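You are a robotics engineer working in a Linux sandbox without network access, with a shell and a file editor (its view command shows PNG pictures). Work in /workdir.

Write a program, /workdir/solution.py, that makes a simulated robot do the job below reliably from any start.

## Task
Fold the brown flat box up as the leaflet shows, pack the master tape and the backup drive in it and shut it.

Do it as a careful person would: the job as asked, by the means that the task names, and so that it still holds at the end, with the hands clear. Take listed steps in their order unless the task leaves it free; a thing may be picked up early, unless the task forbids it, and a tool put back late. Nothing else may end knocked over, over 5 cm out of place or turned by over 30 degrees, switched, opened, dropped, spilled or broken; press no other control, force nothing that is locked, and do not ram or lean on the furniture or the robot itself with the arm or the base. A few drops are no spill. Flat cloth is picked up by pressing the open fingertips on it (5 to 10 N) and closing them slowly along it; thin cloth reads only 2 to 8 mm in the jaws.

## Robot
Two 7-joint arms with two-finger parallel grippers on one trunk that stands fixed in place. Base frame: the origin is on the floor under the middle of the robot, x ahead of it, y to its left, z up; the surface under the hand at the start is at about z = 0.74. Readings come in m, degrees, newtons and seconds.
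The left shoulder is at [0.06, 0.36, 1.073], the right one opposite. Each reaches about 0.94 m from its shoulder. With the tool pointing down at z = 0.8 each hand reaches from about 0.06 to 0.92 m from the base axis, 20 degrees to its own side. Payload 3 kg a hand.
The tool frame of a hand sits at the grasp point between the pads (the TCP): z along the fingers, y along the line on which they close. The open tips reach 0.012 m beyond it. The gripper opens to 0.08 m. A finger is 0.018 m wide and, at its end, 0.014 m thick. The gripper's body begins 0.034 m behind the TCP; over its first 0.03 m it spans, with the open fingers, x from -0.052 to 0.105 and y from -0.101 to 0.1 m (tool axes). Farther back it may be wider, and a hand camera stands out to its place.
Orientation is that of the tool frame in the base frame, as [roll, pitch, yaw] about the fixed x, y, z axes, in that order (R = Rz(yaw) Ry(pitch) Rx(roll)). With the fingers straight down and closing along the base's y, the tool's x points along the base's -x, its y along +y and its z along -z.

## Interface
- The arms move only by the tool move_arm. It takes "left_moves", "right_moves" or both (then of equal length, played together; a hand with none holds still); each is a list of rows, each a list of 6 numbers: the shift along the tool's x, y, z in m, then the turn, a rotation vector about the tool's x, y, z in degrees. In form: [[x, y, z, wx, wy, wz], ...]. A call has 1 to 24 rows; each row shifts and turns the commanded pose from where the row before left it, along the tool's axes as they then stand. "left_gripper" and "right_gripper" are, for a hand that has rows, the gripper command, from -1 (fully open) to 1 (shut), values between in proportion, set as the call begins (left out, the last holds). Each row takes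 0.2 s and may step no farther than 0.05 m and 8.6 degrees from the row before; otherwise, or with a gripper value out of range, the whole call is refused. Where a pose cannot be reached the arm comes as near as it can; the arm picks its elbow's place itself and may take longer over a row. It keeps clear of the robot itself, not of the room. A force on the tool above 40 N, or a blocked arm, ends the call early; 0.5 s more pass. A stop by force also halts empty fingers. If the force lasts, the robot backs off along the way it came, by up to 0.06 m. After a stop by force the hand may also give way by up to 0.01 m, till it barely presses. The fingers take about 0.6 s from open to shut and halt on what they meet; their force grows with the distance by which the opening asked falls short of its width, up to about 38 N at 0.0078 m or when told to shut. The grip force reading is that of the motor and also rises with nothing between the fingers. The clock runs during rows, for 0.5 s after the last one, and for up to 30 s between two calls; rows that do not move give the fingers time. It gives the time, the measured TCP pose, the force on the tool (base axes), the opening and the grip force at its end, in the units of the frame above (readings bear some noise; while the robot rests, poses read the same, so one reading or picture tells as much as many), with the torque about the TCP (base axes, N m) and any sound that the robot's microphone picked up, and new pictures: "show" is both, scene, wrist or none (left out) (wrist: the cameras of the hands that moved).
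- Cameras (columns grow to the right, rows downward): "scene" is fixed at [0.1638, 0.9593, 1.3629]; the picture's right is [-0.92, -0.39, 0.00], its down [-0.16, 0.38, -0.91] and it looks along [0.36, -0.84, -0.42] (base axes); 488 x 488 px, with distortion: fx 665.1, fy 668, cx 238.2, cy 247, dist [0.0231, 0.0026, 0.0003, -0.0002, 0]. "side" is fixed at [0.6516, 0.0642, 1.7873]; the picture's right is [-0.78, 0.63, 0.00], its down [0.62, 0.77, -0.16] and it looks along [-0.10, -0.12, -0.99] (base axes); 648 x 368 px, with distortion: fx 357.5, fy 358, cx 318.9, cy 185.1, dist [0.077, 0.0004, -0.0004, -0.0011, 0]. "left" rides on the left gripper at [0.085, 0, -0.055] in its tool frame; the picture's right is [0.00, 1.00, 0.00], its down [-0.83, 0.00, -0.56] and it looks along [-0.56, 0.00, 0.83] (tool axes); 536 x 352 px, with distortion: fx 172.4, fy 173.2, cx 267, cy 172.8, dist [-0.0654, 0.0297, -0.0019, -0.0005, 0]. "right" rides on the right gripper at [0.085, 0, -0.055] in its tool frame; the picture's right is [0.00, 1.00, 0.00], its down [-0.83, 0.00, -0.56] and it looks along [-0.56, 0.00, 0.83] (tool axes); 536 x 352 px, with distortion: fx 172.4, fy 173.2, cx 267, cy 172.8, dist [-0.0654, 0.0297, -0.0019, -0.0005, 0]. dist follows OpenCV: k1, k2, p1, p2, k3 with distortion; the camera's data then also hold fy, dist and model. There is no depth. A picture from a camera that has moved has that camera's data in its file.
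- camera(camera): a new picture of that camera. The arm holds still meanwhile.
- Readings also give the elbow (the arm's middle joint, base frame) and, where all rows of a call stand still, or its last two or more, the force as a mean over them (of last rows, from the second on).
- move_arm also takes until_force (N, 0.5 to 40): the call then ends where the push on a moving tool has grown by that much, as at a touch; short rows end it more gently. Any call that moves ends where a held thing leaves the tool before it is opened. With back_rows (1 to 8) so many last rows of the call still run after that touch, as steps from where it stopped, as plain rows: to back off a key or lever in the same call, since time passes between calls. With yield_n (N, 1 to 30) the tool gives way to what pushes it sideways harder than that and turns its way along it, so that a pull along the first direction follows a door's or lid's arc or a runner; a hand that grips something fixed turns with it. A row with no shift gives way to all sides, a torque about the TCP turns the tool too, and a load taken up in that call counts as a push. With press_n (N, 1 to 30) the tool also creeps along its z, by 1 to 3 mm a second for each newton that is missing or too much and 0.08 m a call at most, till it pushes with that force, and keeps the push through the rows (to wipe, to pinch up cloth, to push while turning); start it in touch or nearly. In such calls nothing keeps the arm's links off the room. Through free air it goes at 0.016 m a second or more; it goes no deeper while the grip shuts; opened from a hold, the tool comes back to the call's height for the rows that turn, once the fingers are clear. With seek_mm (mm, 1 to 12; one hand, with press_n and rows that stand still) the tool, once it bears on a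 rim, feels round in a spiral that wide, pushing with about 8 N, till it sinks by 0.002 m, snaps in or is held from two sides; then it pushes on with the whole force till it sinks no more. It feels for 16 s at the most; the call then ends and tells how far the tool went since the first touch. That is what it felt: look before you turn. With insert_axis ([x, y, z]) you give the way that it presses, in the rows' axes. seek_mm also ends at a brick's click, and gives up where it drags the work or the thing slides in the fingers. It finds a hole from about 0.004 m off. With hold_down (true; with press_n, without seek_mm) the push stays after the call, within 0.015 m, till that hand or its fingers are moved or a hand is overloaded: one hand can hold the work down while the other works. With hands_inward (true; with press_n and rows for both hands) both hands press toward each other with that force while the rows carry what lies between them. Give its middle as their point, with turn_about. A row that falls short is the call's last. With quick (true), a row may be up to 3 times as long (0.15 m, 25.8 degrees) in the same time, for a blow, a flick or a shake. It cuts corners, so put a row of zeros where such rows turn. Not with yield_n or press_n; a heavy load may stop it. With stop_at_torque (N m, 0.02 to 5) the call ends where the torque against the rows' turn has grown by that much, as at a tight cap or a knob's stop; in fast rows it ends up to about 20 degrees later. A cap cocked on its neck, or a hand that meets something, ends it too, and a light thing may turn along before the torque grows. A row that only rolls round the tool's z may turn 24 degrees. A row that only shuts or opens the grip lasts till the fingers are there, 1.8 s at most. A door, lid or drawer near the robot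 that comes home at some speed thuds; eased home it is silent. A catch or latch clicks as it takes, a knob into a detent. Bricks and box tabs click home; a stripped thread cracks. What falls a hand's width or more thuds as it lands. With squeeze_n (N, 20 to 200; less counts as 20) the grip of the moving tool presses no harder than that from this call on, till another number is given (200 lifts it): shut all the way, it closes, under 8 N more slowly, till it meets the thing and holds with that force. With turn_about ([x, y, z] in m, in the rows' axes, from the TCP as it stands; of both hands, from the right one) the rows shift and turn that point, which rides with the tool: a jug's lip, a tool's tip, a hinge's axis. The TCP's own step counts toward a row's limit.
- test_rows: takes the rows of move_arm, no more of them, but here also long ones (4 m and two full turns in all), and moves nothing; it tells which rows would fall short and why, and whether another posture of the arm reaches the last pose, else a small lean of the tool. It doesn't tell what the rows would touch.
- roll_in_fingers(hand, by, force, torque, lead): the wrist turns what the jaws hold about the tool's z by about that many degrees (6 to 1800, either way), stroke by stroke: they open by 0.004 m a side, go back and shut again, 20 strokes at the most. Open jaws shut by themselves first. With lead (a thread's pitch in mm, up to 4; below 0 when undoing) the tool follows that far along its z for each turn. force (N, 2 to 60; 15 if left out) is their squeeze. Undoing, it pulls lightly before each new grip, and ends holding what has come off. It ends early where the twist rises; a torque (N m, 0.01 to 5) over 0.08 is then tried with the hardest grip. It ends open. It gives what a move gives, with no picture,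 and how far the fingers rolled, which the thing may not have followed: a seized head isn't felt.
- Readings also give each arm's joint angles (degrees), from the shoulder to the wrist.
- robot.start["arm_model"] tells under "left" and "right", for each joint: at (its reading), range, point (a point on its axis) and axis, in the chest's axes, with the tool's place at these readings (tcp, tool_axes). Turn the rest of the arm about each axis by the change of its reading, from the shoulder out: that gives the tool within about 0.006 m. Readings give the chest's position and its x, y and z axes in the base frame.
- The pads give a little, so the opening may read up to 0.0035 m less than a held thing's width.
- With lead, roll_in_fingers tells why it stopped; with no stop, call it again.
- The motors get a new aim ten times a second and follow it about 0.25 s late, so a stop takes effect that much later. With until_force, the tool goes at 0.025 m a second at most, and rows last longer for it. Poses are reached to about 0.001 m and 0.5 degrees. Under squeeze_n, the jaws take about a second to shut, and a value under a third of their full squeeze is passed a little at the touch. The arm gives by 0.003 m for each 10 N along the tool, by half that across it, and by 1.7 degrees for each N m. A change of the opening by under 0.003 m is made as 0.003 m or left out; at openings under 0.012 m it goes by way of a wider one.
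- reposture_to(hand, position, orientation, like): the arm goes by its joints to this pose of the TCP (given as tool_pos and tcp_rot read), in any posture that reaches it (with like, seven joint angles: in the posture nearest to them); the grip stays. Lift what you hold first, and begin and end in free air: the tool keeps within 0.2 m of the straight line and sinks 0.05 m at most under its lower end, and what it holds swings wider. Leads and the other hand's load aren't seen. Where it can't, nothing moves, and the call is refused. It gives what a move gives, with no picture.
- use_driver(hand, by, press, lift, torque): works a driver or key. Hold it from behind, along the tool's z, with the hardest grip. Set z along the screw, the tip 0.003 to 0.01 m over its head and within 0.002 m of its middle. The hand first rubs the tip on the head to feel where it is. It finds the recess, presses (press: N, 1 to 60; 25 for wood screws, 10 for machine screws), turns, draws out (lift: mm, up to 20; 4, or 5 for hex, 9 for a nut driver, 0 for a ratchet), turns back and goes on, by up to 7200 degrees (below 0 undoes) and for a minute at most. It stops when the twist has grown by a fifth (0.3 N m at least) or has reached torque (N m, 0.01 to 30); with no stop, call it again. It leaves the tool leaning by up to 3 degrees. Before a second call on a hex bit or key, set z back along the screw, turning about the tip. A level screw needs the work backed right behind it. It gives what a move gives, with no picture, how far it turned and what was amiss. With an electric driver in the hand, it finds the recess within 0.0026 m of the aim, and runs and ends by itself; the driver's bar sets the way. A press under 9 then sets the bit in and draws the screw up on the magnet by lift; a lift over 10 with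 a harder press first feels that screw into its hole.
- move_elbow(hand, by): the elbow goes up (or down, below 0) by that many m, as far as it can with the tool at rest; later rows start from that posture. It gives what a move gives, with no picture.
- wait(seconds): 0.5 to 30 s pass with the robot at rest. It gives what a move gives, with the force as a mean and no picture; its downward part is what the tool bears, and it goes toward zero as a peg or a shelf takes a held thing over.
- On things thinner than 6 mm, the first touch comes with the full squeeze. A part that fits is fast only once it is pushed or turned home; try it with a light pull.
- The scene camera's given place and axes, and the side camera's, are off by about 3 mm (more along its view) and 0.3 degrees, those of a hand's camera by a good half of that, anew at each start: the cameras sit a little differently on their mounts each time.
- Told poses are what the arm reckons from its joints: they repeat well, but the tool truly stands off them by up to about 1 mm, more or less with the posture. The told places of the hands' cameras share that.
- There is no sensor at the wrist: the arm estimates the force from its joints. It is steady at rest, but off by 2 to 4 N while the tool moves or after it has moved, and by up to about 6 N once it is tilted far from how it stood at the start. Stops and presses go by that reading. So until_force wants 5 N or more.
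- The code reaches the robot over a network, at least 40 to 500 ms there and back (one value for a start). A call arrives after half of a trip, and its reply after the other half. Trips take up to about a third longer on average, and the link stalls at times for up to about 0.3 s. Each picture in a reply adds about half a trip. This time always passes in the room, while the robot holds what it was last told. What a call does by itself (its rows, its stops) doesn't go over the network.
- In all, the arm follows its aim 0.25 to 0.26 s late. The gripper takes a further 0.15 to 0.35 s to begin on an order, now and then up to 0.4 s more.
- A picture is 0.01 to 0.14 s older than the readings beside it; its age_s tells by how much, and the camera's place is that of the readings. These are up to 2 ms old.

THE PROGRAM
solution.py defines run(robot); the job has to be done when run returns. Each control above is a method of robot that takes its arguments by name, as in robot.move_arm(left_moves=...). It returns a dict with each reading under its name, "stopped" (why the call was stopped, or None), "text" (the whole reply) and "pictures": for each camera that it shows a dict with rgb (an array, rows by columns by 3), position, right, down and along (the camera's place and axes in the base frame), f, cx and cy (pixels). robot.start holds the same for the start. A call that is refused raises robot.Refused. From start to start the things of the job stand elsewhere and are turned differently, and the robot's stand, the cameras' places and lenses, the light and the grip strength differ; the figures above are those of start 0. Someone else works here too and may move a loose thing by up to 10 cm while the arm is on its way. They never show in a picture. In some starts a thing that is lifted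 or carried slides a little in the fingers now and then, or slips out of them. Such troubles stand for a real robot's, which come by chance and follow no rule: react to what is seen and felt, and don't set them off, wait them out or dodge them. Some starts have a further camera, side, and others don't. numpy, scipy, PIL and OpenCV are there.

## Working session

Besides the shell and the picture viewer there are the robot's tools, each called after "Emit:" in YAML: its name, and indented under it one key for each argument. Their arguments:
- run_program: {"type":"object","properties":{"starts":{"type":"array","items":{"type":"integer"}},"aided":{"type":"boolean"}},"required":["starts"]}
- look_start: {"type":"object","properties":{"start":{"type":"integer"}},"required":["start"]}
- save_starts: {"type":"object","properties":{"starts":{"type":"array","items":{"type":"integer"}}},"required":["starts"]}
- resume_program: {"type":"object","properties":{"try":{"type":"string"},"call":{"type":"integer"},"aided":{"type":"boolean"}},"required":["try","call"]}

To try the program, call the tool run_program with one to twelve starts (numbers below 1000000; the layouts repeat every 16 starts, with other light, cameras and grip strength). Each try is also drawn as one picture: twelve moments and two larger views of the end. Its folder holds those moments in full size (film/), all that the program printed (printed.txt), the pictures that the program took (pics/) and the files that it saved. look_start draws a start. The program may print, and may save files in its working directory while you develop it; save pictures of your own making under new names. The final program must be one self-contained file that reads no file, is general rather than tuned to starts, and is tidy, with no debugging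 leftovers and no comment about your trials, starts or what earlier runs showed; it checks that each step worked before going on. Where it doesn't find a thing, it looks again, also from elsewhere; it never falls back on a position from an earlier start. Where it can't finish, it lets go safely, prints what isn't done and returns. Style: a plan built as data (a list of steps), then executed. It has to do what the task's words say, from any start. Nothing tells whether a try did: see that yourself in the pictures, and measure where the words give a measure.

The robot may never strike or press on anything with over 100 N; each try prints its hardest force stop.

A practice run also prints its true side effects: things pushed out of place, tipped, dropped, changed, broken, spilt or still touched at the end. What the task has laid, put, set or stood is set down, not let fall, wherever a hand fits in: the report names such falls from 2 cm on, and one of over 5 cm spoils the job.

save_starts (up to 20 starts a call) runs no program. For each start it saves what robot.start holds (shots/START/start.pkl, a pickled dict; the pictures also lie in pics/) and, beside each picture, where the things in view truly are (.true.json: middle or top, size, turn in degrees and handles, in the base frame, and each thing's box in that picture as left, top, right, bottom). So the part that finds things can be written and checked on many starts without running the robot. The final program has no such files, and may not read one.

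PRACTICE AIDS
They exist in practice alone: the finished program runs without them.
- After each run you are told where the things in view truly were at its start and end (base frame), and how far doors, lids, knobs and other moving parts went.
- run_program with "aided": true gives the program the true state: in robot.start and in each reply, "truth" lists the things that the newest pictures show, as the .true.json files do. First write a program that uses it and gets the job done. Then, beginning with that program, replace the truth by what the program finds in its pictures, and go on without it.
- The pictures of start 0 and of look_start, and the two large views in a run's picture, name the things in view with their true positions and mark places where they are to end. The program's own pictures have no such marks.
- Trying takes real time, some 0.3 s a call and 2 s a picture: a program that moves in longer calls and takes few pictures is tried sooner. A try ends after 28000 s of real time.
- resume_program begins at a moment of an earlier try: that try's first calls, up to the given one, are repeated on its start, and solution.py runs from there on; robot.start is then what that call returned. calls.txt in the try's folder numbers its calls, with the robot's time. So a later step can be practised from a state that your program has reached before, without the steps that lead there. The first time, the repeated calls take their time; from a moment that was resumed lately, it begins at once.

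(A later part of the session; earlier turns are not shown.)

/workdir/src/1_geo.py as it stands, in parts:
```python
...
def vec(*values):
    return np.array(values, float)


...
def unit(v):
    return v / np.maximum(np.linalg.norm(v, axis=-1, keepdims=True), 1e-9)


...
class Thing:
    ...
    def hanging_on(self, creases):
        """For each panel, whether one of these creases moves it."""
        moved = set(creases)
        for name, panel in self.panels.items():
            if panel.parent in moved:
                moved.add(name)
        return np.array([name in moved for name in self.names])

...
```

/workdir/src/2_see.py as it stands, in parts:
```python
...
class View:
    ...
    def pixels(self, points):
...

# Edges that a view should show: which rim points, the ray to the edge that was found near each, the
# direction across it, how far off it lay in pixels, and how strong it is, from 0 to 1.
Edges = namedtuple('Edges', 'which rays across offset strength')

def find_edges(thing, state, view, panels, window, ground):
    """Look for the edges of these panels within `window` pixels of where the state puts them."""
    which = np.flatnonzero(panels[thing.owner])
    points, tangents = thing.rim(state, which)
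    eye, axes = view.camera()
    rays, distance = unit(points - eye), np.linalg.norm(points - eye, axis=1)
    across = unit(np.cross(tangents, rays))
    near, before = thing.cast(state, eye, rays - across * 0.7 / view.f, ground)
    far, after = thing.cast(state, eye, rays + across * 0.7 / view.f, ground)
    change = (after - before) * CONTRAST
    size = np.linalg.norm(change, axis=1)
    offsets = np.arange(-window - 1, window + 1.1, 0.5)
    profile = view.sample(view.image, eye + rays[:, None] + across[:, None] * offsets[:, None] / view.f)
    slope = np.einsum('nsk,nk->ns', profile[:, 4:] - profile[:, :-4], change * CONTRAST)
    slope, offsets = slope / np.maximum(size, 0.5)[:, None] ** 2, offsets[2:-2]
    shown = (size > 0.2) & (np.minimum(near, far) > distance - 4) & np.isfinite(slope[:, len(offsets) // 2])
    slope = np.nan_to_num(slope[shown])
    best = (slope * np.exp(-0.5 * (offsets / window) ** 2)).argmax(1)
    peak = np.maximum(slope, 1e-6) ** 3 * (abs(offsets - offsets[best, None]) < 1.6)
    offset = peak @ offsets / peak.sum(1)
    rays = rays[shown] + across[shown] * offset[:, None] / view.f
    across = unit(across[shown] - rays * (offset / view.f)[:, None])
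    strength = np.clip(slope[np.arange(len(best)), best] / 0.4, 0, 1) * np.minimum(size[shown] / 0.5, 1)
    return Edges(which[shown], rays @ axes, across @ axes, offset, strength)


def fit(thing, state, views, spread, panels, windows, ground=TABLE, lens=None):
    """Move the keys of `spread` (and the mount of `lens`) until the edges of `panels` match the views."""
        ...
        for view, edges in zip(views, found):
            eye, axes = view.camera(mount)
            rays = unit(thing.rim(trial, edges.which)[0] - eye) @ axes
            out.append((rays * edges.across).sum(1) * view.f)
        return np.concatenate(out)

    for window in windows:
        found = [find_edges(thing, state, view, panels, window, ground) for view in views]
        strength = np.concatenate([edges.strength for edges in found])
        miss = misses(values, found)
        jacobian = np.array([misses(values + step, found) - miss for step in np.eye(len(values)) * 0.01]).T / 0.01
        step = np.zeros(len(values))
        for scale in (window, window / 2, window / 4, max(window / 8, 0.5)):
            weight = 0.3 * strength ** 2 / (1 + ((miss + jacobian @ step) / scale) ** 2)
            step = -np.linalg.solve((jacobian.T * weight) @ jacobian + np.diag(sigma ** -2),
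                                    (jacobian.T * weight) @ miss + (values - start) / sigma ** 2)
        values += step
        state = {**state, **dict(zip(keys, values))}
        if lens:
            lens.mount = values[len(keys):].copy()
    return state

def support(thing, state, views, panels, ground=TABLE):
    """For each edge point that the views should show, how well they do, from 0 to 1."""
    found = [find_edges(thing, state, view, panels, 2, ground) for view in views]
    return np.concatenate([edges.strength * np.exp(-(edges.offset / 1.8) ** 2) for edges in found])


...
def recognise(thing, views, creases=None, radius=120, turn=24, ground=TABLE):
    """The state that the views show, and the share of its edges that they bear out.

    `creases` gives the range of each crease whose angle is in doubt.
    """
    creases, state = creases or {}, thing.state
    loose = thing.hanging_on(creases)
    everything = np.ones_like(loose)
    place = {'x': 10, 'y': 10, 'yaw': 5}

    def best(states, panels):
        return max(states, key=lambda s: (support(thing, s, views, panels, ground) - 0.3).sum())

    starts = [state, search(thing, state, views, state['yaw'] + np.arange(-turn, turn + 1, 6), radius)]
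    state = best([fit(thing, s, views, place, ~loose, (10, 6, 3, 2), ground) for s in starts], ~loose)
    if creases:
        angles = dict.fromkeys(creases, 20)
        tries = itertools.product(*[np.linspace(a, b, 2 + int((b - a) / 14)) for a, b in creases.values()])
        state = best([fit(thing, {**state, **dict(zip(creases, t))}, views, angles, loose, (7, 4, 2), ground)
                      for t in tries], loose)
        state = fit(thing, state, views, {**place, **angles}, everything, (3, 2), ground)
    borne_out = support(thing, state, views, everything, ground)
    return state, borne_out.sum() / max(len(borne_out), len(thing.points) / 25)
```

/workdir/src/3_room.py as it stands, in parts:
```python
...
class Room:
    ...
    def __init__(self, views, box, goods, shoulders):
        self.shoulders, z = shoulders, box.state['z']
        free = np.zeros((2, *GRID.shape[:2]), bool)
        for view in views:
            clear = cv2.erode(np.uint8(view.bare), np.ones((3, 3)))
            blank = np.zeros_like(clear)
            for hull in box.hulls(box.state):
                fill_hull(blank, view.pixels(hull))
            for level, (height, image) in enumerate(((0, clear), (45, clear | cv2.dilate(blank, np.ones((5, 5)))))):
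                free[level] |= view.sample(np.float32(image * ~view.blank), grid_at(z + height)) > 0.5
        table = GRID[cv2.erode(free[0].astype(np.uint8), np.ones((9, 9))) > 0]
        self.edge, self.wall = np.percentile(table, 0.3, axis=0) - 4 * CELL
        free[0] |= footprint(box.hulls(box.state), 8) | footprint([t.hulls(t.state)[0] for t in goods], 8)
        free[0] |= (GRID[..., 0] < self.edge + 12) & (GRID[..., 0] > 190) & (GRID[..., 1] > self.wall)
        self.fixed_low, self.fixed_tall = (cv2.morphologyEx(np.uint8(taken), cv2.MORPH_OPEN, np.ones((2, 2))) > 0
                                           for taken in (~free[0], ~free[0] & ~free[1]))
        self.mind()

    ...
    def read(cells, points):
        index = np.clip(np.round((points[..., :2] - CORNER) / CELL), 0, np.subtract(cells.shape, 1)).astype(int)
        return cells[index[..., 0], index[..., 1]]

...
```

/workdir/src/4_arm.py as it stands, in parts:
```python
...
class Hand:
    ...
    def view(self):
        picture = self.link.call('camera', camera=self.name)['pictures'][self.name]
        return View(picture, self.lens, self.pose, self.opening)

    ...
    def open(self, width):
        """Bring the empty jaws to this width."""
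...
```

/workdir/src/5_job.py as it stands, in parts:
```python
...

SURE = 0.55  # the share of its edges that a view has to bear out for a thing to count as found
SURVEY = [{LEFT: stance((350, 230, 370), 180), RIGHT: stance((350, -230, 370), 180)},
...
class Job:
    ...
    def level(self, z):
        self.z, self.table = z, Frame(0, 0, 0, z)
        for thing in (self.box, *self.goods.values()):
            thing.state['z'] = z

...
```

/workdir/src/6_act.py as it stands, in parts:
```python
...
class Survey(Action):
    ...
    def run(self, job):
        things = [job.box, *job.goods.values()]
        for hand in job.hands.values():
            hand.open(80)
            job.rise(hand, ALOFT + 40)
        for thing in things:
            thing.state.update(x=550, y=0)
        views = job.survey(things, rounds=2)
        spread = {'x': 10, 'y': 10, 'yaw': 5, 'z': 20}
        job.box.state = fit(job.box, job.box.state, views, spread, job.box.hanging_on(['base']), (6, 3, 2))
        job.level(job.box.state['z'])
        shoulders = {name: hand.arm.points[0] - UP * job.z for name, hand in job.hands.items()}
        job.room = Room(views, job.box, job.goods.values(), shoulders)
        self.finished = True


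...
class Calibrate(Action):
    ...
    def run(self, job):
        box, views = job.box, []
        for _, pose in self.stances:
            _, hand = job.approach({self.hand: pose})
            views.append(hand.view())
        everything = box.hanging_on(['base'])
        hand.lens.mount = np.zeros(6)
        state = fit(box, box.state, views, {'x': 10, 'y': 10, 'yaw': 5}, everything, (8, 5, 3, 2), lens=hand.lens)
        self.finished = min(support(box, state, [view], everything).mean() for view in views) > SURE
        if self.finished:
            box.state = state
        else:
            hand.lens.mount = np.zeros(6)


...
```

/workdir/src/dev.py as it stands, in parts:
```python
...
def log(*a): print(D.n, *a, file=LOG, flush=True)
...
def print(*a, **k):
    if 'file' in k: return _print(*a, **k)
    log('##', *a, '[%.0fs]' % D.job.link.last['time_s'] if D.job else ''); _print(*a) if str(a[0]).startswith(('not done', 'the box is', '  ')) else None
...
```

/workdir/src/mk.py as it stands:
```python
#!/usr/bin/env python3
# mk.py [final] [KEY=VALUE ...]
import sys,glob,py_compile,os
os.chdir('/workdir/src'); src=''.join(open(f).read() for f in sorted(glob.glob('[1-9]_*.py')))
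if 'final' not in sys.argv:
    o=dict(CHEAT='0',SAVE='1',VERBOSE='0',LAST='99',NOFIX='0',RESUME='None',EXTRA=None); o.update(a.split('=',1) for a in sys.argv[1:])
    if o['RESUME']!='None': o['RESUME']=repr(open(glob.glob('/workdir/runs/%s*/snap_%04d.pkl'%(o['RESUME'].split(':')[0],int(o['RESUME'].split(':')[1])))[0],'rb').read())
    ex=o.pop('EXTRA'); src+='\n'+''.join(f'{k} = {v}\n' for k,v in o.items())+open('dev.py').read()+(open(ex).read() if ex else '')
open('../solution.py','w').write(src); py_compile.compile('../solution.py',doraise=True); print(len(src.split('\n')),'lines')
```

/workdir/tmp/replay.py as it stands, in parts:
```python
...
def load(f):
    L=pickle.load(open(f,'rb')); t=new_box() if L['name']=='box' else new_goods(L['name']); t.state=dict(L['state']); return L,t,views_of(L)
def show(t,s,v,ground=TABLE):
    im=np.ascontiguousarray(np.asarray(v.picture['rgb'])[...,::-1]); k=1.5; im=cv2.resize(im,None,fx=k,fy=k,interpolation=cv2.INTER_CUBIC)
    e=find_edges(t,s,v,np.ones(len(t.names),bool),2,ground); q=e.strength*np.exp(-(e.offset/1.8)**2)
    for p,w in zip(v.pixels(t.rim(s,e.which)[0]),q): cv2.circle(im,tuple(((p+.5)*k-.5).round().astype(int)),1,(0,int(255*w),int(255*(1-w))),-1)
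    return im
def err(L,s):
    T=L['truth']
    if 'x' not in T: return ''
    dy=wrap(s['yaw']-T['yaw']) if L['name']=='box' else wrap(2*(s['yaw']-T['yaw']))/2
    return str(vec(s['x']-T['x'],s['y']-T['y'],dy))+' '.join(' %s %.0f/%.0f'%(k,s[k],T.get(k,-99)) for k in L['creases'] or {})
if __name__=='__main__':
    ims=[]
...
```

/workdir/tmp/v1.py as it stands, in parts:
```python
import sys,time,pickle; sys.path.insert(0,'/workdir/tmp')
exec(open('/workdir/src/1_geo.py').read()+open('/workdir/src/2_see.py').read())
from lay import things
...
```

View /workdir/tmp/a.png

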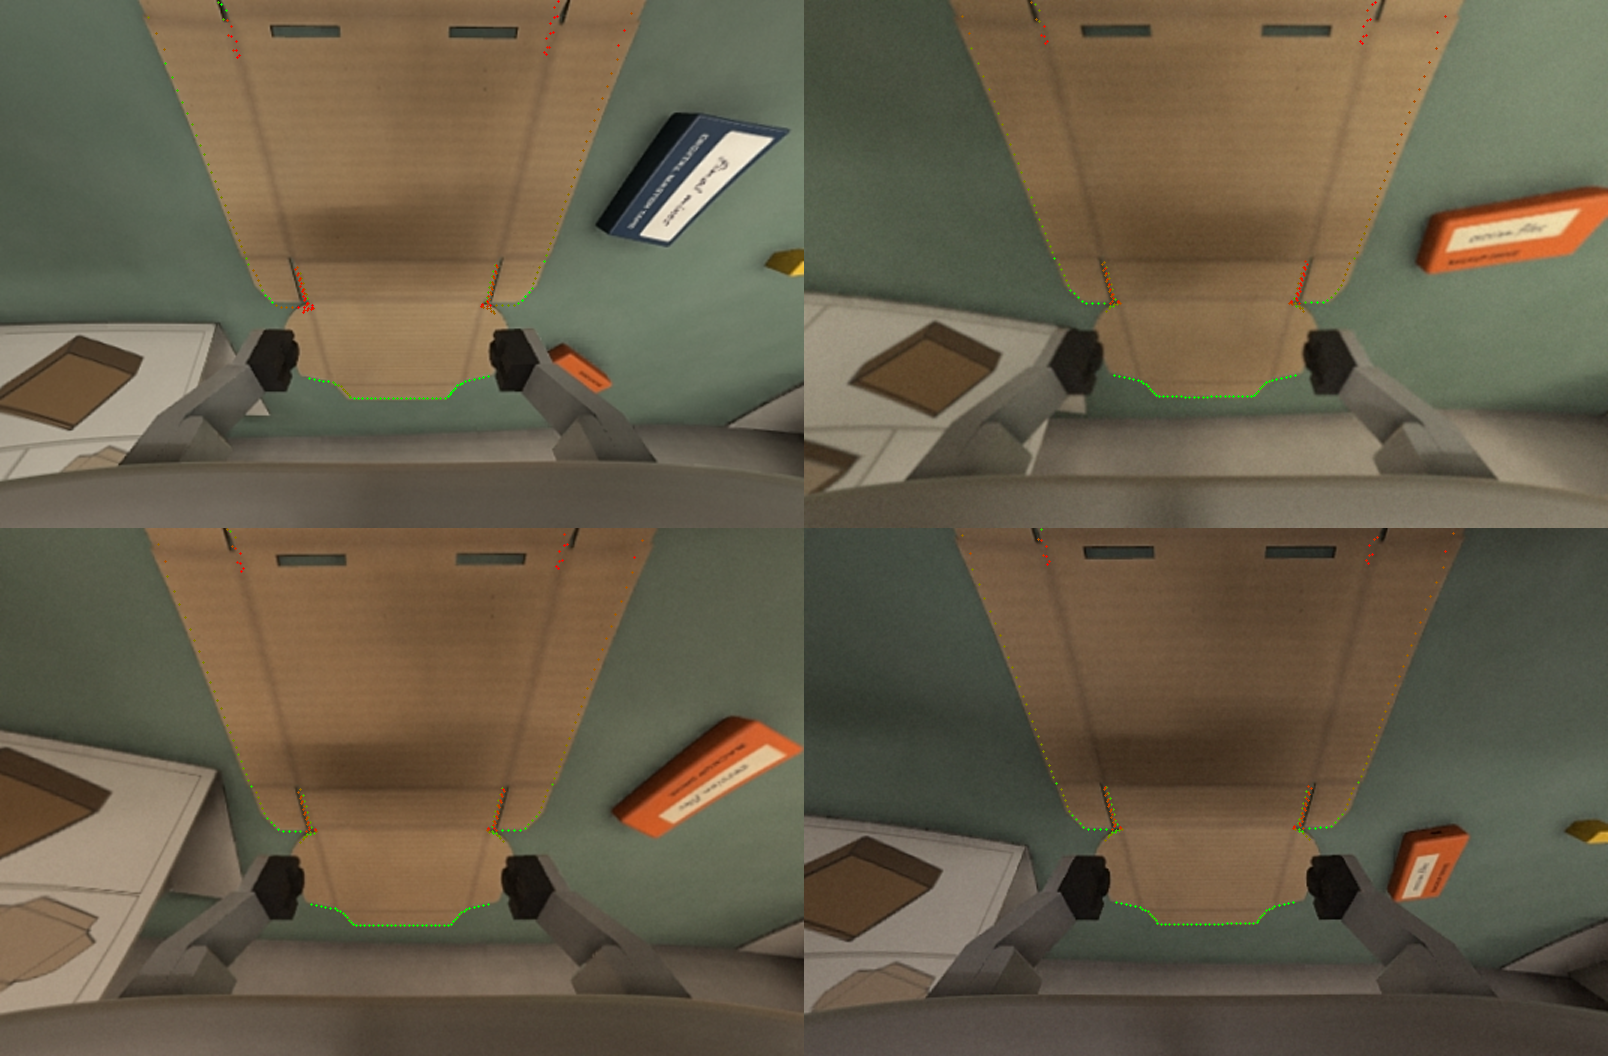

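```bash
cd /workdir; python3 - <<'E'
p='src/6_act.py'; s=open(p).read()
s=s.replace("""        spread = {'x': 10, 'y': 10, 'yaw': 5, 'z': 20}
        job.box.state = fit(job.box, job.box.state, views, spread, job.box.hanging_on(['base']), (6, 3, 2))
        job.level(job.box.state['z'])
""","")
open(p,'w').write(s)
p='src/2_see.py'; s=open(p).read()
s=s.replace("""# Edges that a view should show: which rim points, the ray to the edge that was found near each, the
# direction across it, how far off it lay in pixels, and how strong it is, from 0 to 1.
Edges = namedtuple('Edges', 'which rays across offset strength')""",
"""# Edges that a view should show: which rim points, the ray to the edge that was found near each, the
# direction across it, how far off it lay in pixels, how strong it is and how much it counts.
Edges = namedtuple('Edges', 'which rays across offset strength weight')""")
s=s.replace("""    across = unit(np.cross(tangents, rays))
    near,""","""    across = unit(np.cross(tangents, rays))
    length = np.linalg.norm(view.pixels(points + 3 * tangents) - view.pixels(points - 3 * tangents), axis=1)
    near,""")
s=s.replace("""    strength = np.clip(slope[np.arange(len(best)), best] / 0.4, 0, 1) * np.minimum(size[shown] / 0.5, 1)
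    return Edges(which[shown], rays @ axes, across @ axes, offset, strength)""",
"""    strength = np.clip(slope[np.arange(len(best)), best] / 0.4, 0, 1)
    weight = np.minimum(size / 0.6, 1) ** 2 * np.minimum(length / 5, 1)
    return Edges(which[shown], rays @ axes, across @ axes, offset, strength, weight[shown])""")
s=s.replace("strength = np.concatenate([edges.strength for edges in found])","trust = np.concatenate([edges.weight * edges.strength ** 2 for edges in found])")
s=s.replace("weight = 0.3 * strength ** 2 / (1 +","weight = 0.4 * trust / (1 +")
s=s.replace('''    """For each edge point that the views should show, how well they do, from 0 to 1."""
    found = [find_edges(thing, state, view, panels, 2, ground) for view in views]
    return np.concatenate([edges.strength * np.exp(-(edges.offset / 1.8) ** 2) for edges in found])''',
'''    """How much edge the views bear out, and how much they should show."""
    found = [find_edges(thing, state, view, panels, 2, ground) for view in views]
    return vec(sum(edges.weight @ (edges.strength * np.exp(-(edges.offset / 2) ** 2)) for edges in found),
               sum(edges.weight.sum() for edges in found))''')
s=s.replace("(support(thing, s, views, panels, ground) - 0.3).sum()","support(thing, s, views, panels, ground) @ (1, -0.3)")
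s=s.replace("""    borne_out = support(thing, state, views, everything, ground)
    return state, borne_out.sum() / max(len(borne_out), len(thing.points) / 25)""",
"""    borne_out, expected = support(thing, state, views, everything, ground)
    return state, borne_out / max(expected, 12 + len(thing.points) / 60)""")
open(p,'w').write(s)
p='src/6_act.py'; s=open(p).read()
s=s.replace("min(support(box, state, [view], everything).mean() for view in views) > SURE","all(support(box, state, [view], everything) @ (1, -SURE) > 0 for view in views)")
open(p,'w').write(s)
E
cat > tmp/allv.py <<'E'
import sys; sys.path.insert(0,'/workdir/tmp')
from replay import *
from multiprocessing import Pool
def one(f):
    L,t,vs=load(f)
    if FIXZ: t.state['z']=740.3
    s,q=recognise(t,vs,L['creases'],L['radius'],L['turn'],L['ground']); e=support(t,s,vs,np.ones(len(t.names),bool),L['ground'])[1]
    return ' '.join([f[5:].replace('_start','/').replace('/look_',':')[:-4],str(len(vs)),'q%.2f'%q,'n%.0f'%e,err(L,s)])
FIXZ='z' in sys.argv
if __name__=='__main__':
    cv2.setNumThreads(1)
    for l in Pool(2).map(one,[f for f in sys.argv[1:] if f!='z']): print(l)
E
OMP_NUM_THREADS=1 python3 tmp/allv.py z $(for s in 1 2 3 4 5 6 7 8 10 11 12 13; do ls runs/062_start$s/look_*box.pkl | sed -n 2p; done) runs/062_start{6,12,7}/look_0010_{box,mas}.pkl; python3 tmp/reroom.py 3 runs/062_start{1,2,3,4,5,6,7,8,10,11,12,13} | wc -l
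```

```text
062/1:0014_box 1 q0.81 n145 [-2.1  1.4 -0.4]
062/2:0013_box 1 q0.84 n148 [-1.6  0.1 -0.3]
062/3:0013_box 1 q0.80 n145 [-1.9 -3.2  0.3]
062/4:0014_box 1 q0.82 n148 [ 1.2  0.  -0.1]
062/5:0014_box 1 q0.68 n148 [-0.7 -0.6  0.6]
062/6:0013_box 1 q0.67 n154 [ 5.1 -1.8 -0.3]
062/7:0013_box 1 q0.82 n148 [ 5.3 -4.1 -0.6]
062/8:0014_box 1 q0.77 n145 [-4.3 -2.5 -0.3]
062/10:0014_box 1 q0.75 n146 [-5.9 -1.6 -0.1]
062/11:0014_box 1 q0.82 n148 [-2.1  1.9 -0.1]
062/12:0014_box 1 q0.76 n148 [ 0.2 -1.9  0.4]
062/13:0013_box 1 q0.83 n149 [ 1.1 -1.1 -0.2]
062/6:0010_box 4 q0.70 n599 [-1.7 -1.5 -0.5]
062/6:0010_mas 4 q0.71 n62 [-1.3 -1.1 -3.5]
062/12:0010_box 4 q0.73 n678 [-0.2 -3.7  0.6]
062/12:0010_mas 4 q0.71 n53 [ 0.4 -4.  -1.1]
062/7:0010_box 4 q0.73 n586 [ 0.3 -0.7 -0.3]
062/7:0010_mas 4 q0.76 n61 [1.5 0.7 1.4]
12
```

View /workdir/tmp/a.png

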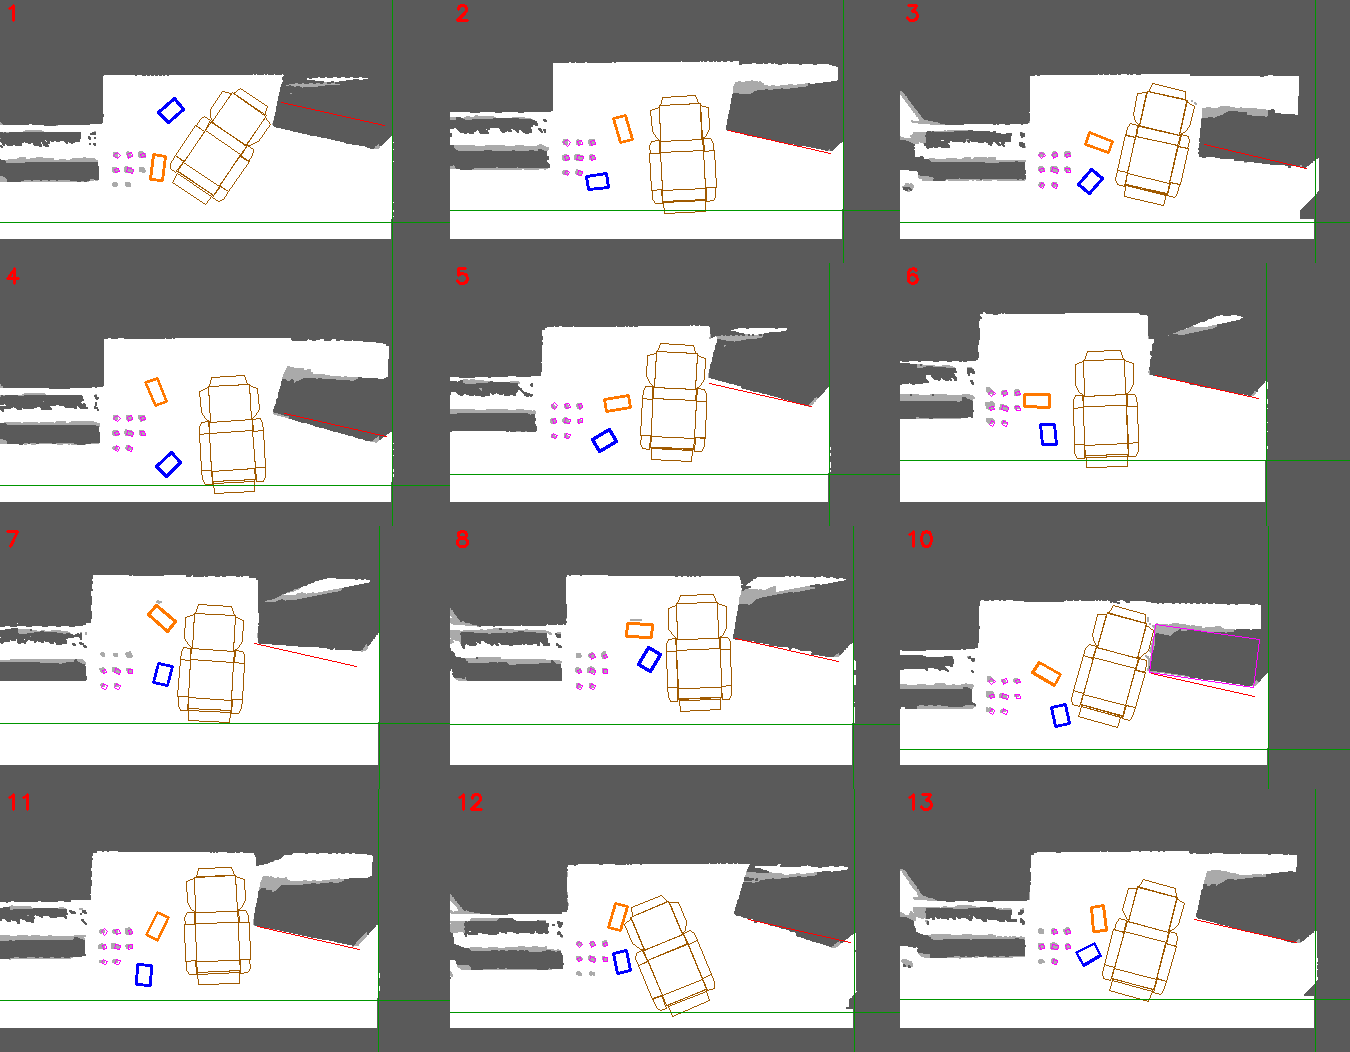

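```bash
cd /workdir/src; sed -i 's/for t in goods\], 8)/for t in goods], 12)/' 3_room.py; sed -i 's/^SURE = 0.55/SURE = 0.5/' 5_job.py; ./mk.py LAST=14 NOFIX=1
```

```text
1617 lines
```

Emit:
run_program:
  starts: [7]
  aided: true

```text
start 7: the program ran to its end; ended at 285 s after 157 calls; force stops 2, the hardest at 40 N; side effects: masters box is still touched; masters box back is still touched; masters box left side is still touched; picture: runs/063_start7/film.png
truly, at the start (base frame, m): brown flat box middle [0.533, -0.047, 0.741], turned -93.0 degrees; master tape middle [0.555, 0.146, 0.748], turned -15.0 degrees; brown flat box inside top [0.535, -0.047, 0.743], turned -93.0 degrees; backup drive middle [0.78, 0.147, 0.749], turned -132.0 degrees; brown flat box right back ear middle [0.624, -0.16, 0.741], turned to 0.0 degrees (shut 90.0, open 0.0); brown flat box right lid wing middle [0.721, -0.156, 0.741], turned to 0.0 degrees (shut 90.0, open 0.0); brown flat box right side middle [0.527, -0.155, 0.741], turned to 0.0 degrees (shut 90.0, open 0.0); brown flat box back wall middle [0.631, -0.052, 0.741], turned to -0.0 degrees (shut 90.0, open 0.0); brown flat box lid middle [0.724, -0.058, 0.741], turned to 0.0 degrees (shut 90.0, open 0.0); purple strip knob middle [0.508, 0.328, 0.749], turned -110.0 degrees; brown strip knob middle [0.568, 0.276, 0.749], turned -80.0 degrees; brown flat box right front ear middle [0.426, -0.149, 0.741], turned to -0.0 degrees (shut 90.0, open 0.0); orange fader cap middle [0.568, 0.328, 0.748], turned -105.0 degrees; brown strip knob middle [0.508, 0.38, 0.749], turned -125.0 degrees; brown flat box lid flap middle [0.812, -0.063, 0.741], turned to 0.0 degrees (shut 90.0, open 0.0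); red key cap middle [0.568, 0.38, 0.747], turned -78.0 degrees
truly, at the end (base frame, m): brown flat box middle [0.531, -0.048, 0.741], turned -95.0 degrees; master tape middle [0.496, 0.23, 0.748], turned 90.0 degrees; brown flat box inside top [0.533, -0.048, 0.743], turned -95.0 degrees; backup drive middle [0.785, 0.237, 0.749], turned -90.0 degrees; brown flat box left side middle [0.537, 0.019, 0.75], turned to 156.2 degrees (shut 90.0, open 0.0); brown flat box right side middle [0.522, -0.155, 0.742], turned to 0.5 degrees (shut 90.0, open 0.0); brown flat box left front ear middle [0.453, 0.036, 0.773], turned to -65.2 degrees (shut 90.0, open 0.0); brown flat box back wall middle [0.629, -0.056, 0.741], turned to 0.0 degrees (shut 90.0, open 0.0); brown flat box right back ear middle [0.619, -0.163, 0.742], turned to 0.5 degrees (shut 90.0, open 0.0); brown flat box front wall middle [0.433, -0.039, 0.742], turned to 0.2 degrees (shut 90.0, open 0.0); brown flat box left back ear middle [0.621, 0.021, 0.77], turned to -65.4 degrees (shut 90.0, open 0.0); brown flat box wall top middle [0.408, -0.037, 0.742], turned to -0.1 degrees (shut 90.0, open 0.0); brown flat box right front ear middle [0.422, -0.147, 0.742], turned to 0.3 degrees (shut 90.0, open 0.0); brown flat box inner wall middle [0.384, -0.035, 0.742], turned to -0.0 degrees (shut 90.0, open 0.0); brown flat box lid middle [0.722, -0.064, 0.742], turned to 0.0 degrees (shut 90.0, open 0.0); brown flat box right lid wing middle [0.716, -0.162, 0.742], turned to 0.0 degrees (shut 90.0, open 0.0)
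truly, parts that move: brown flat box right back ear turns from 90 (shut) to 0 (open) degrees: 0 at the start, 0 to 0.5 on the way, 0.5 at the end; brown flat box right lid wing turns from 90 (shut) to 0 (open) degrees: 0 at the start, 0 to 0 on the way, 0 at the end; brown flat box right side turns from 90 (shut) to 0 (open) degrees: 0 at the start, 0 to 0.5 on the way, 0.5 at the end; brown flat box back wall turns from 90 (shut) to 0 (open) degrees: -0 at the start, -0 to 0.2 on the way, 0 at the end; brown flat box lid turns from 90 (shut) to 0 (open) degrees: 0 at the start, -0.2 to 0 on the way, 0 at the end; brown flat box right front ear turns from 90 (shut) to 0 (open) degrees: -0 at the start, -0 to 0.3 on the way, 0.3 at the end; brown flat box lid flap turns from 90 (shut) to 0 (open) degrees: 0 at the start, 0 to 0 on the way, -0 at the end; brown flat box left back ear turns from 90 (shut) to 0 (open) degrees: 0 at the start, -66.5 to 0.3 on the way, -65.4 at the end
  the left hand stopped in row 23 (left hand): the force on the tool passed its limit at 40 N (the readings are from after the stop); the commanded pose is now the measured one
```

```bash
cd /workdir; cat > L <<'E'
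#!/bin/bash
# L [from-call] : newest log(s)
r=$(ls runs | tail -1 | cut -c1-3); for d in runs/${R:-$r}_start${S:-*}; do echo "== $d"; awk -v a=${1:-0} '$1+0>=a || $1 !~ /^[0-9]+$/' $d/log.txt | sed 's/  */ /g; s/\[ /[/g; s/\. / /g; s/\.\]/]/g' | cut -c1-${W:-170} | grep -E "${G:-.}"; done
E
chmod +x L; ./L
```

```text
== runs/063_start7
0 ## look over the table [0s]
10 see box 4 [533 -47 -93] q0.73 err [0 -0.3 -0.3] 
10 see master 4 [557 147 -14] q0.77 err [1.7 0.9 1.5] 
10 see backup 4 [781 149 -130] q0.84 err [1.3 2.4 1.6] 
10 -> look over the table OK
10 room edge 356 wall -716 z 740.0
10 ## feel the height of the table [19s]
13 see box 1 [539 -51 -94] q0.80 err [5.9 -4.3 -0.6] 
18 -> feel the height of the table OK
18 z 742.6
18 ## choose where to fold [37s]
18 -> choose where to fold OK
18 ## move the master tape out of the way [37s]
20 see master 1 [557 149 -15] q0.79 err [2.5 2.9 -0.1] 
32 see master 1 [494 230 90] q0.83 err [-2.1 0.4 -0.3] 
32 -> move the master tape out of the way OK
32 ## move the backup drive out of the way [66s]
34 see backup 1 [782 151 -132] q0.90 err [2.4 3.9 -0.4] 
45 see backup 1 [784 240 -90] q0.90 err [-0.7 3.1 -0.4] 
45 -> move the backup drive out of the way OK
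45 ## calibrate the left camera [87s]
49 see box 1 [534 -52 -94] q0.78 err [0.8 -4.8 -0.6] 
52 see box 1 [539 -44 -93] q0.78 err [5.6 3.2 -0.4] 
53 -> calibrate the left camera OK
53 mount [3.1 2 0.8 0.4 1.8 0.3]
53 ## calibrate the right camera [101s]
57 see box 1 [531 -47 -93] q0.68 err [-2 0.2 -0.2] 
60 see box 1 [536 -46 -93] q0.71 err [2.9 1.3 -0.3] 
61 -> calibrate the right camera OK
61 mount [0.6 2.5 -1 -0.6 0.3 0.1]
61 ## pry up the left side [119s]
66 see box 1 [537 -47 -94] q0.81 err [3.7 0 -0.6] 
78 see box 1 [533 -40 -95] q0.92 err [2.1 -0.5 -0.5] LS 3/0 
78 -> pry up the left side NOT OK
78 ## pry up the left side [148s]
80 see box 1 [534 -40 -94] q0.81 err [3.3 -0.5 -0.3] 
92 see box 1 [531 -39 -95] q0.92 err [2.4 0.1 -0 ] LS 3/0 
92 -> pry up the left side NOT OK
92 ## pry up the left side [172s]
94 see box 1 [533 -39 -95] q0.80 err [4 -0.1 0.3] 
100 STOP stopped in row 6 (left hand): the force on the tool passed its limit at 40 N (the readings are from after the 
105 see box 1 [532 -47 -95] q0.92 err [2.5 0.5 -0.8] LS 2/0 
105 -> pry up the left side NOT OK
105 ## pry up the left side [194s]
107 see box 1 [534 -47 -95] q0.81 err [4.3 -0.3 -0.5] 
121 see box 1 [532 -47 -95] q0.87 err [2.6 0.1 -0.4] LS 18/18 
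121 -> pry up the left side OK
121 ## fold up the left side [220s]
125 see box 1 [531 -47 -95] q0.87 err [2.1 0.2 -0.5] 
137 see box 1 [531 -47 -95] q0.79 err [2.5 -0.4 -0.4] LS 73/75 LBE 0/-11 LFE 0/-11 
137 -> fold up the left side NOT OK
137 ## fold up the left side [247s]
138 see box 1 [532 -48 -95] q0.79 err [2.6 -0.5 -0.4] LBE 0/-11 LFE 0/-11 
148 see box 1 [532 -48 -95] q0.75 err [2 -0.8 -0.4] LS 79/82 LBE 0/-32 LFE 0/-31 
148 -> fold up the left side NOT OK
148 ## fold up the left side [269s]
149 see box 1 [532 -47 -95] q0.75 err [2.1 -0.5 -0.3] LBE 0/-32 LFE 0/-31 
157 STOP stopped in row 23 (left hand): the force on the tool passed its limit at 40 N (the readings are from after the
157 ## the left hand stopped in row 23 (left hand): the force on the tool passed its limit at 40 N (the readings are from after the stop); the commanded pose is now the m
157 halt
157 real 205s
```

```bash
cd /workdir; sed -n '13,19p' runs/063_start7/calls.txt | cut -c1-260; ls runs/063_start7/film runs/063_start7/pics | tr '\n' ' ' | sed 's/[0-9]*_[a-z]*.json//g'
```

```text
13 30.8 s camera
14 32.4 s move_arm
15 34.0 s move_arm
16 34.9 s move_arm
17 35.7 s move_arm
18 36.9 s move_arm
19 44.1 s reposture_to
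runs/063_start7/film: 00_0s.png 01_19s.png 02_44s.png 03_63s.png 04_81s.png 05_101s.png 06_126s.png 07_148s.png 08_177s.png 09_211s.png 10_250s.png 11_285s.png  runs/063_start7/pics:  000_left.png  000_right.png  000_scene.png  000_side.png  006_left.png  008_right.png  012_left.png  013_right.png  017_left.png  026_left.png  041_left.png  044_left.png  058_left.png  063_left.png  064_left.png  067_left.png  068_left.png  073_right.png  074_right.png  077_right.png  078_right.png  084_left.png  099_left.png  101_left.png  115_left.png  118_left.png  130_left.png  133_left.png  148_left.png  153_left.png  166_left.png  167_left.png  179_left.png  180_left.png 
```

View /workdir/runs/063_start7/film.png

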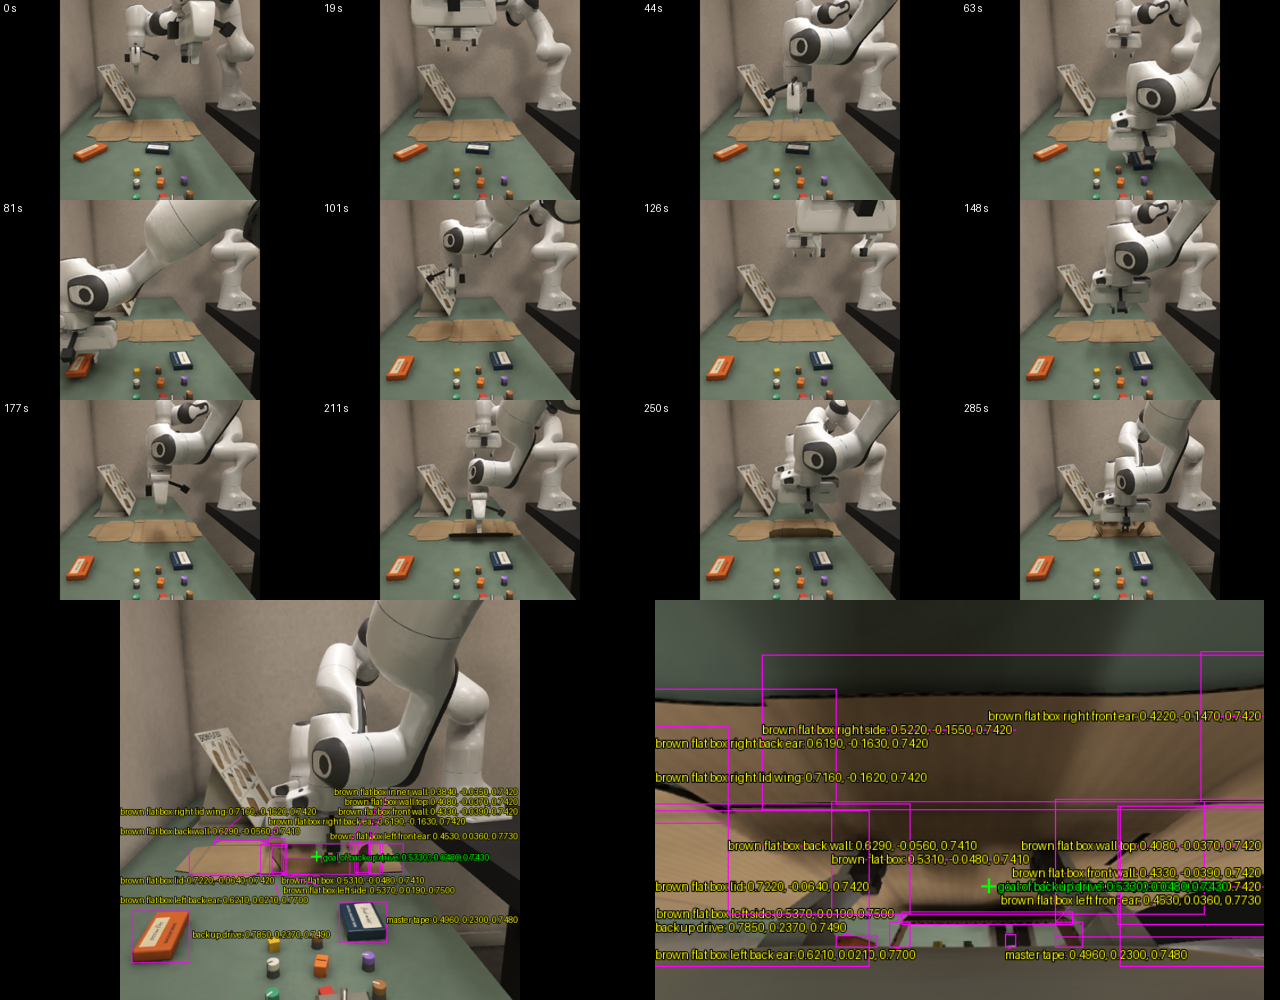

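```bash
cd /workdir; grep -n "^def " dev/ops.py | head -40; sed -n '/^def pry/,/^def ear/p' dev/ops.py | head -90
```

```text
1:def vec(az): return A(cosd(az), sind(az), 0)
2:def ang(b, k):
5:def pry(b, h, X, edge, out, az, N=21, l0=2.4, last=((0, 8, 3), (0, 6, 3))):
21:def pry_until(b, h, k, edge, out, az, **kw):
26:def hold(g, X, x, y, lean=12, w=80, z=110):
30:def holdat(g, X, xy, az, lean=12, z=110):
32:def servo(h, pose, cap=33, n=4):
37:def overfold(b, h, X, hinge, out, az, L=43, lean=15, end=160):
49:def ear(b, h, X, s, f, end=168):
58:def clamp(g, X, s, y, lean=22, z=90, low=17):
62:def unclamp(g, z=80):
64:def chain(b, h, X, x=45):
75:def aside(h, X, y=0, z=130):
78:def lock(b, h, X, x=45):
89:def lift(b, h, X, x=-20):
97:def lidpt(bw, psi, r, h):
99:def winglift(b, h, X, p0=0, top=122, r=70, x=-83):
105:def backwall(b, h, X, x=0, y0=250):
114:def slide(g, X, Y):
117:def crease(b, h, X, hinge, out, L=43, end=165, press=0):
129:def raise_lid(b, h, X, r=70, x=-80.5):
135:def item(b, name):
139:def pack(b, h, X, name, x):
147:def shut(b, h, g, X, x=0):
def pry(b, h, X, edge, out, az, N=21, l0=2.4, last=((0, 8, 3), (0, 6, 3))):
    d = vec(out)
    p = A(*edge, 1.5)-d*36
    h.over(X.pose(p+(0, 0, 10), az, d[:2]*l0), z=110, w=80)
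    h.go(X.pose(p-(0, 0, 8), az, d[:2]*l0), step=3, until_force=5)
    s = -np.sign(h.R[:, 1]@X.R@d)      # tool y of the inner finger
    def rep(t): h.sync(); st(h, X, t+' %.1f g%.0f' % (np.linalg.norm(unturn(X.R.T@h.R, 0)[1]), h.read('grip_force')))
    h.call([[0, s*.002, 0, 0, 0, 0]]*2, 75, squeeze_n=20)
    h.call([[0, 0, 0, s*1.7, 0, 0]]+[[0]*6]*5, press_n=N, insert_axis=h.axis())
    for k, a, n in ((2, 8, 4), (0, 8, 3))+last:
        stop = h.call([[0, 0, 0, s*.1, 0, 0]]*k+[[0, 0, 0, s*a/n, 0, 0]]*n, 0, turn_about=[0, s*(h.width/2000+.004), .012], squeeze_n=20, press_n=N, insert_axis=h.axis())
        rep('roll')
        if stop or h.read('grip_force') < 3: break
    j = -s*h.R[:, 1]; w = h.width
    h.shift(j*4+A(0, 0, 9), w=min(80, w+8), step=5)
    h.go((h.p+X.R@d*12+A(0, 0, 10), h.R), (h.p+X.R@d*16+A(0, 0, 80), h.R), step=15)
def pry_until(b, h, k, edge, out, az, **kw):
    for i in range(4):
        X = look(b, h.name, k); a = ang(b, k)
        if a > 16: return X
        pry(b, h, X, edge, out, az, **kw)
def hold(g, X, x, y, lean=12, w=80, z=110):
    s = 1 if g.name == 'right' else -1
    land(g, X, (s*x, y, 3), 90-s*90, (s*lean, 0), w=w, n=23, at=(9, 0, 12), z=z)
C = (-9, 0, 12)
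def holdat(g, X, xy, az, lean=12, z=110):
    land(g, X, (*xy, 3), az, vec(az)[:2]*lean, w=80, n=23, at=(9, 0, 12), z=z)
def servo(h, pose, cap=33, n=4):
    for i in range(n):
        e = pose[0]-h.meas()[0]; room = (cap-np.linalg.norm(h.read('force')))/3
        if np.linalg.norm(e) < .7 or room < .5: break
        if not h.shift(e*min(1.3, room/np.linalg.norm(e)), step=2): break
def overfold(b, h, X, hinge, out, az, L=43, lean=15, end=160):
    d = vec(out); sy = -np.sign(turn(az)[:, 1]@d); at = (0, sy*14.5, 12)
    def P(r, z): return X.pose(A(*hinge, z)+d*r, az, d[:2]*lean, at)
    def arc(t):
        rho = np.interp(t, (100, 125), (L-9, L-7))
        return P(rho*cosd(t)+1.5*sind(t), 1.5+rho*sind(t)-1.5*cosd(t))
    z0 = 2+29*sind(lean)
    h.over(P(L+5, z0), w=0, z=60)
    h.go(P(L-3, z0), P(.73*L, .68*L-8), *[arc(t) for t in range(50, 140, 15)], step=7)
    h.go(arc(140), arc(150), arc(end), step=3); st(h, X, 'push', at); look(b, h.name)
    servo(h, arc(end)); st(h, X, 'servo', at); look(b, h.name)
    h.go(*[arc(t) for t in (150, 135, 120, 105, 90, 75)], P(18, L+14), step=8)
def ear(b, h, X, s, f, end=168):
```

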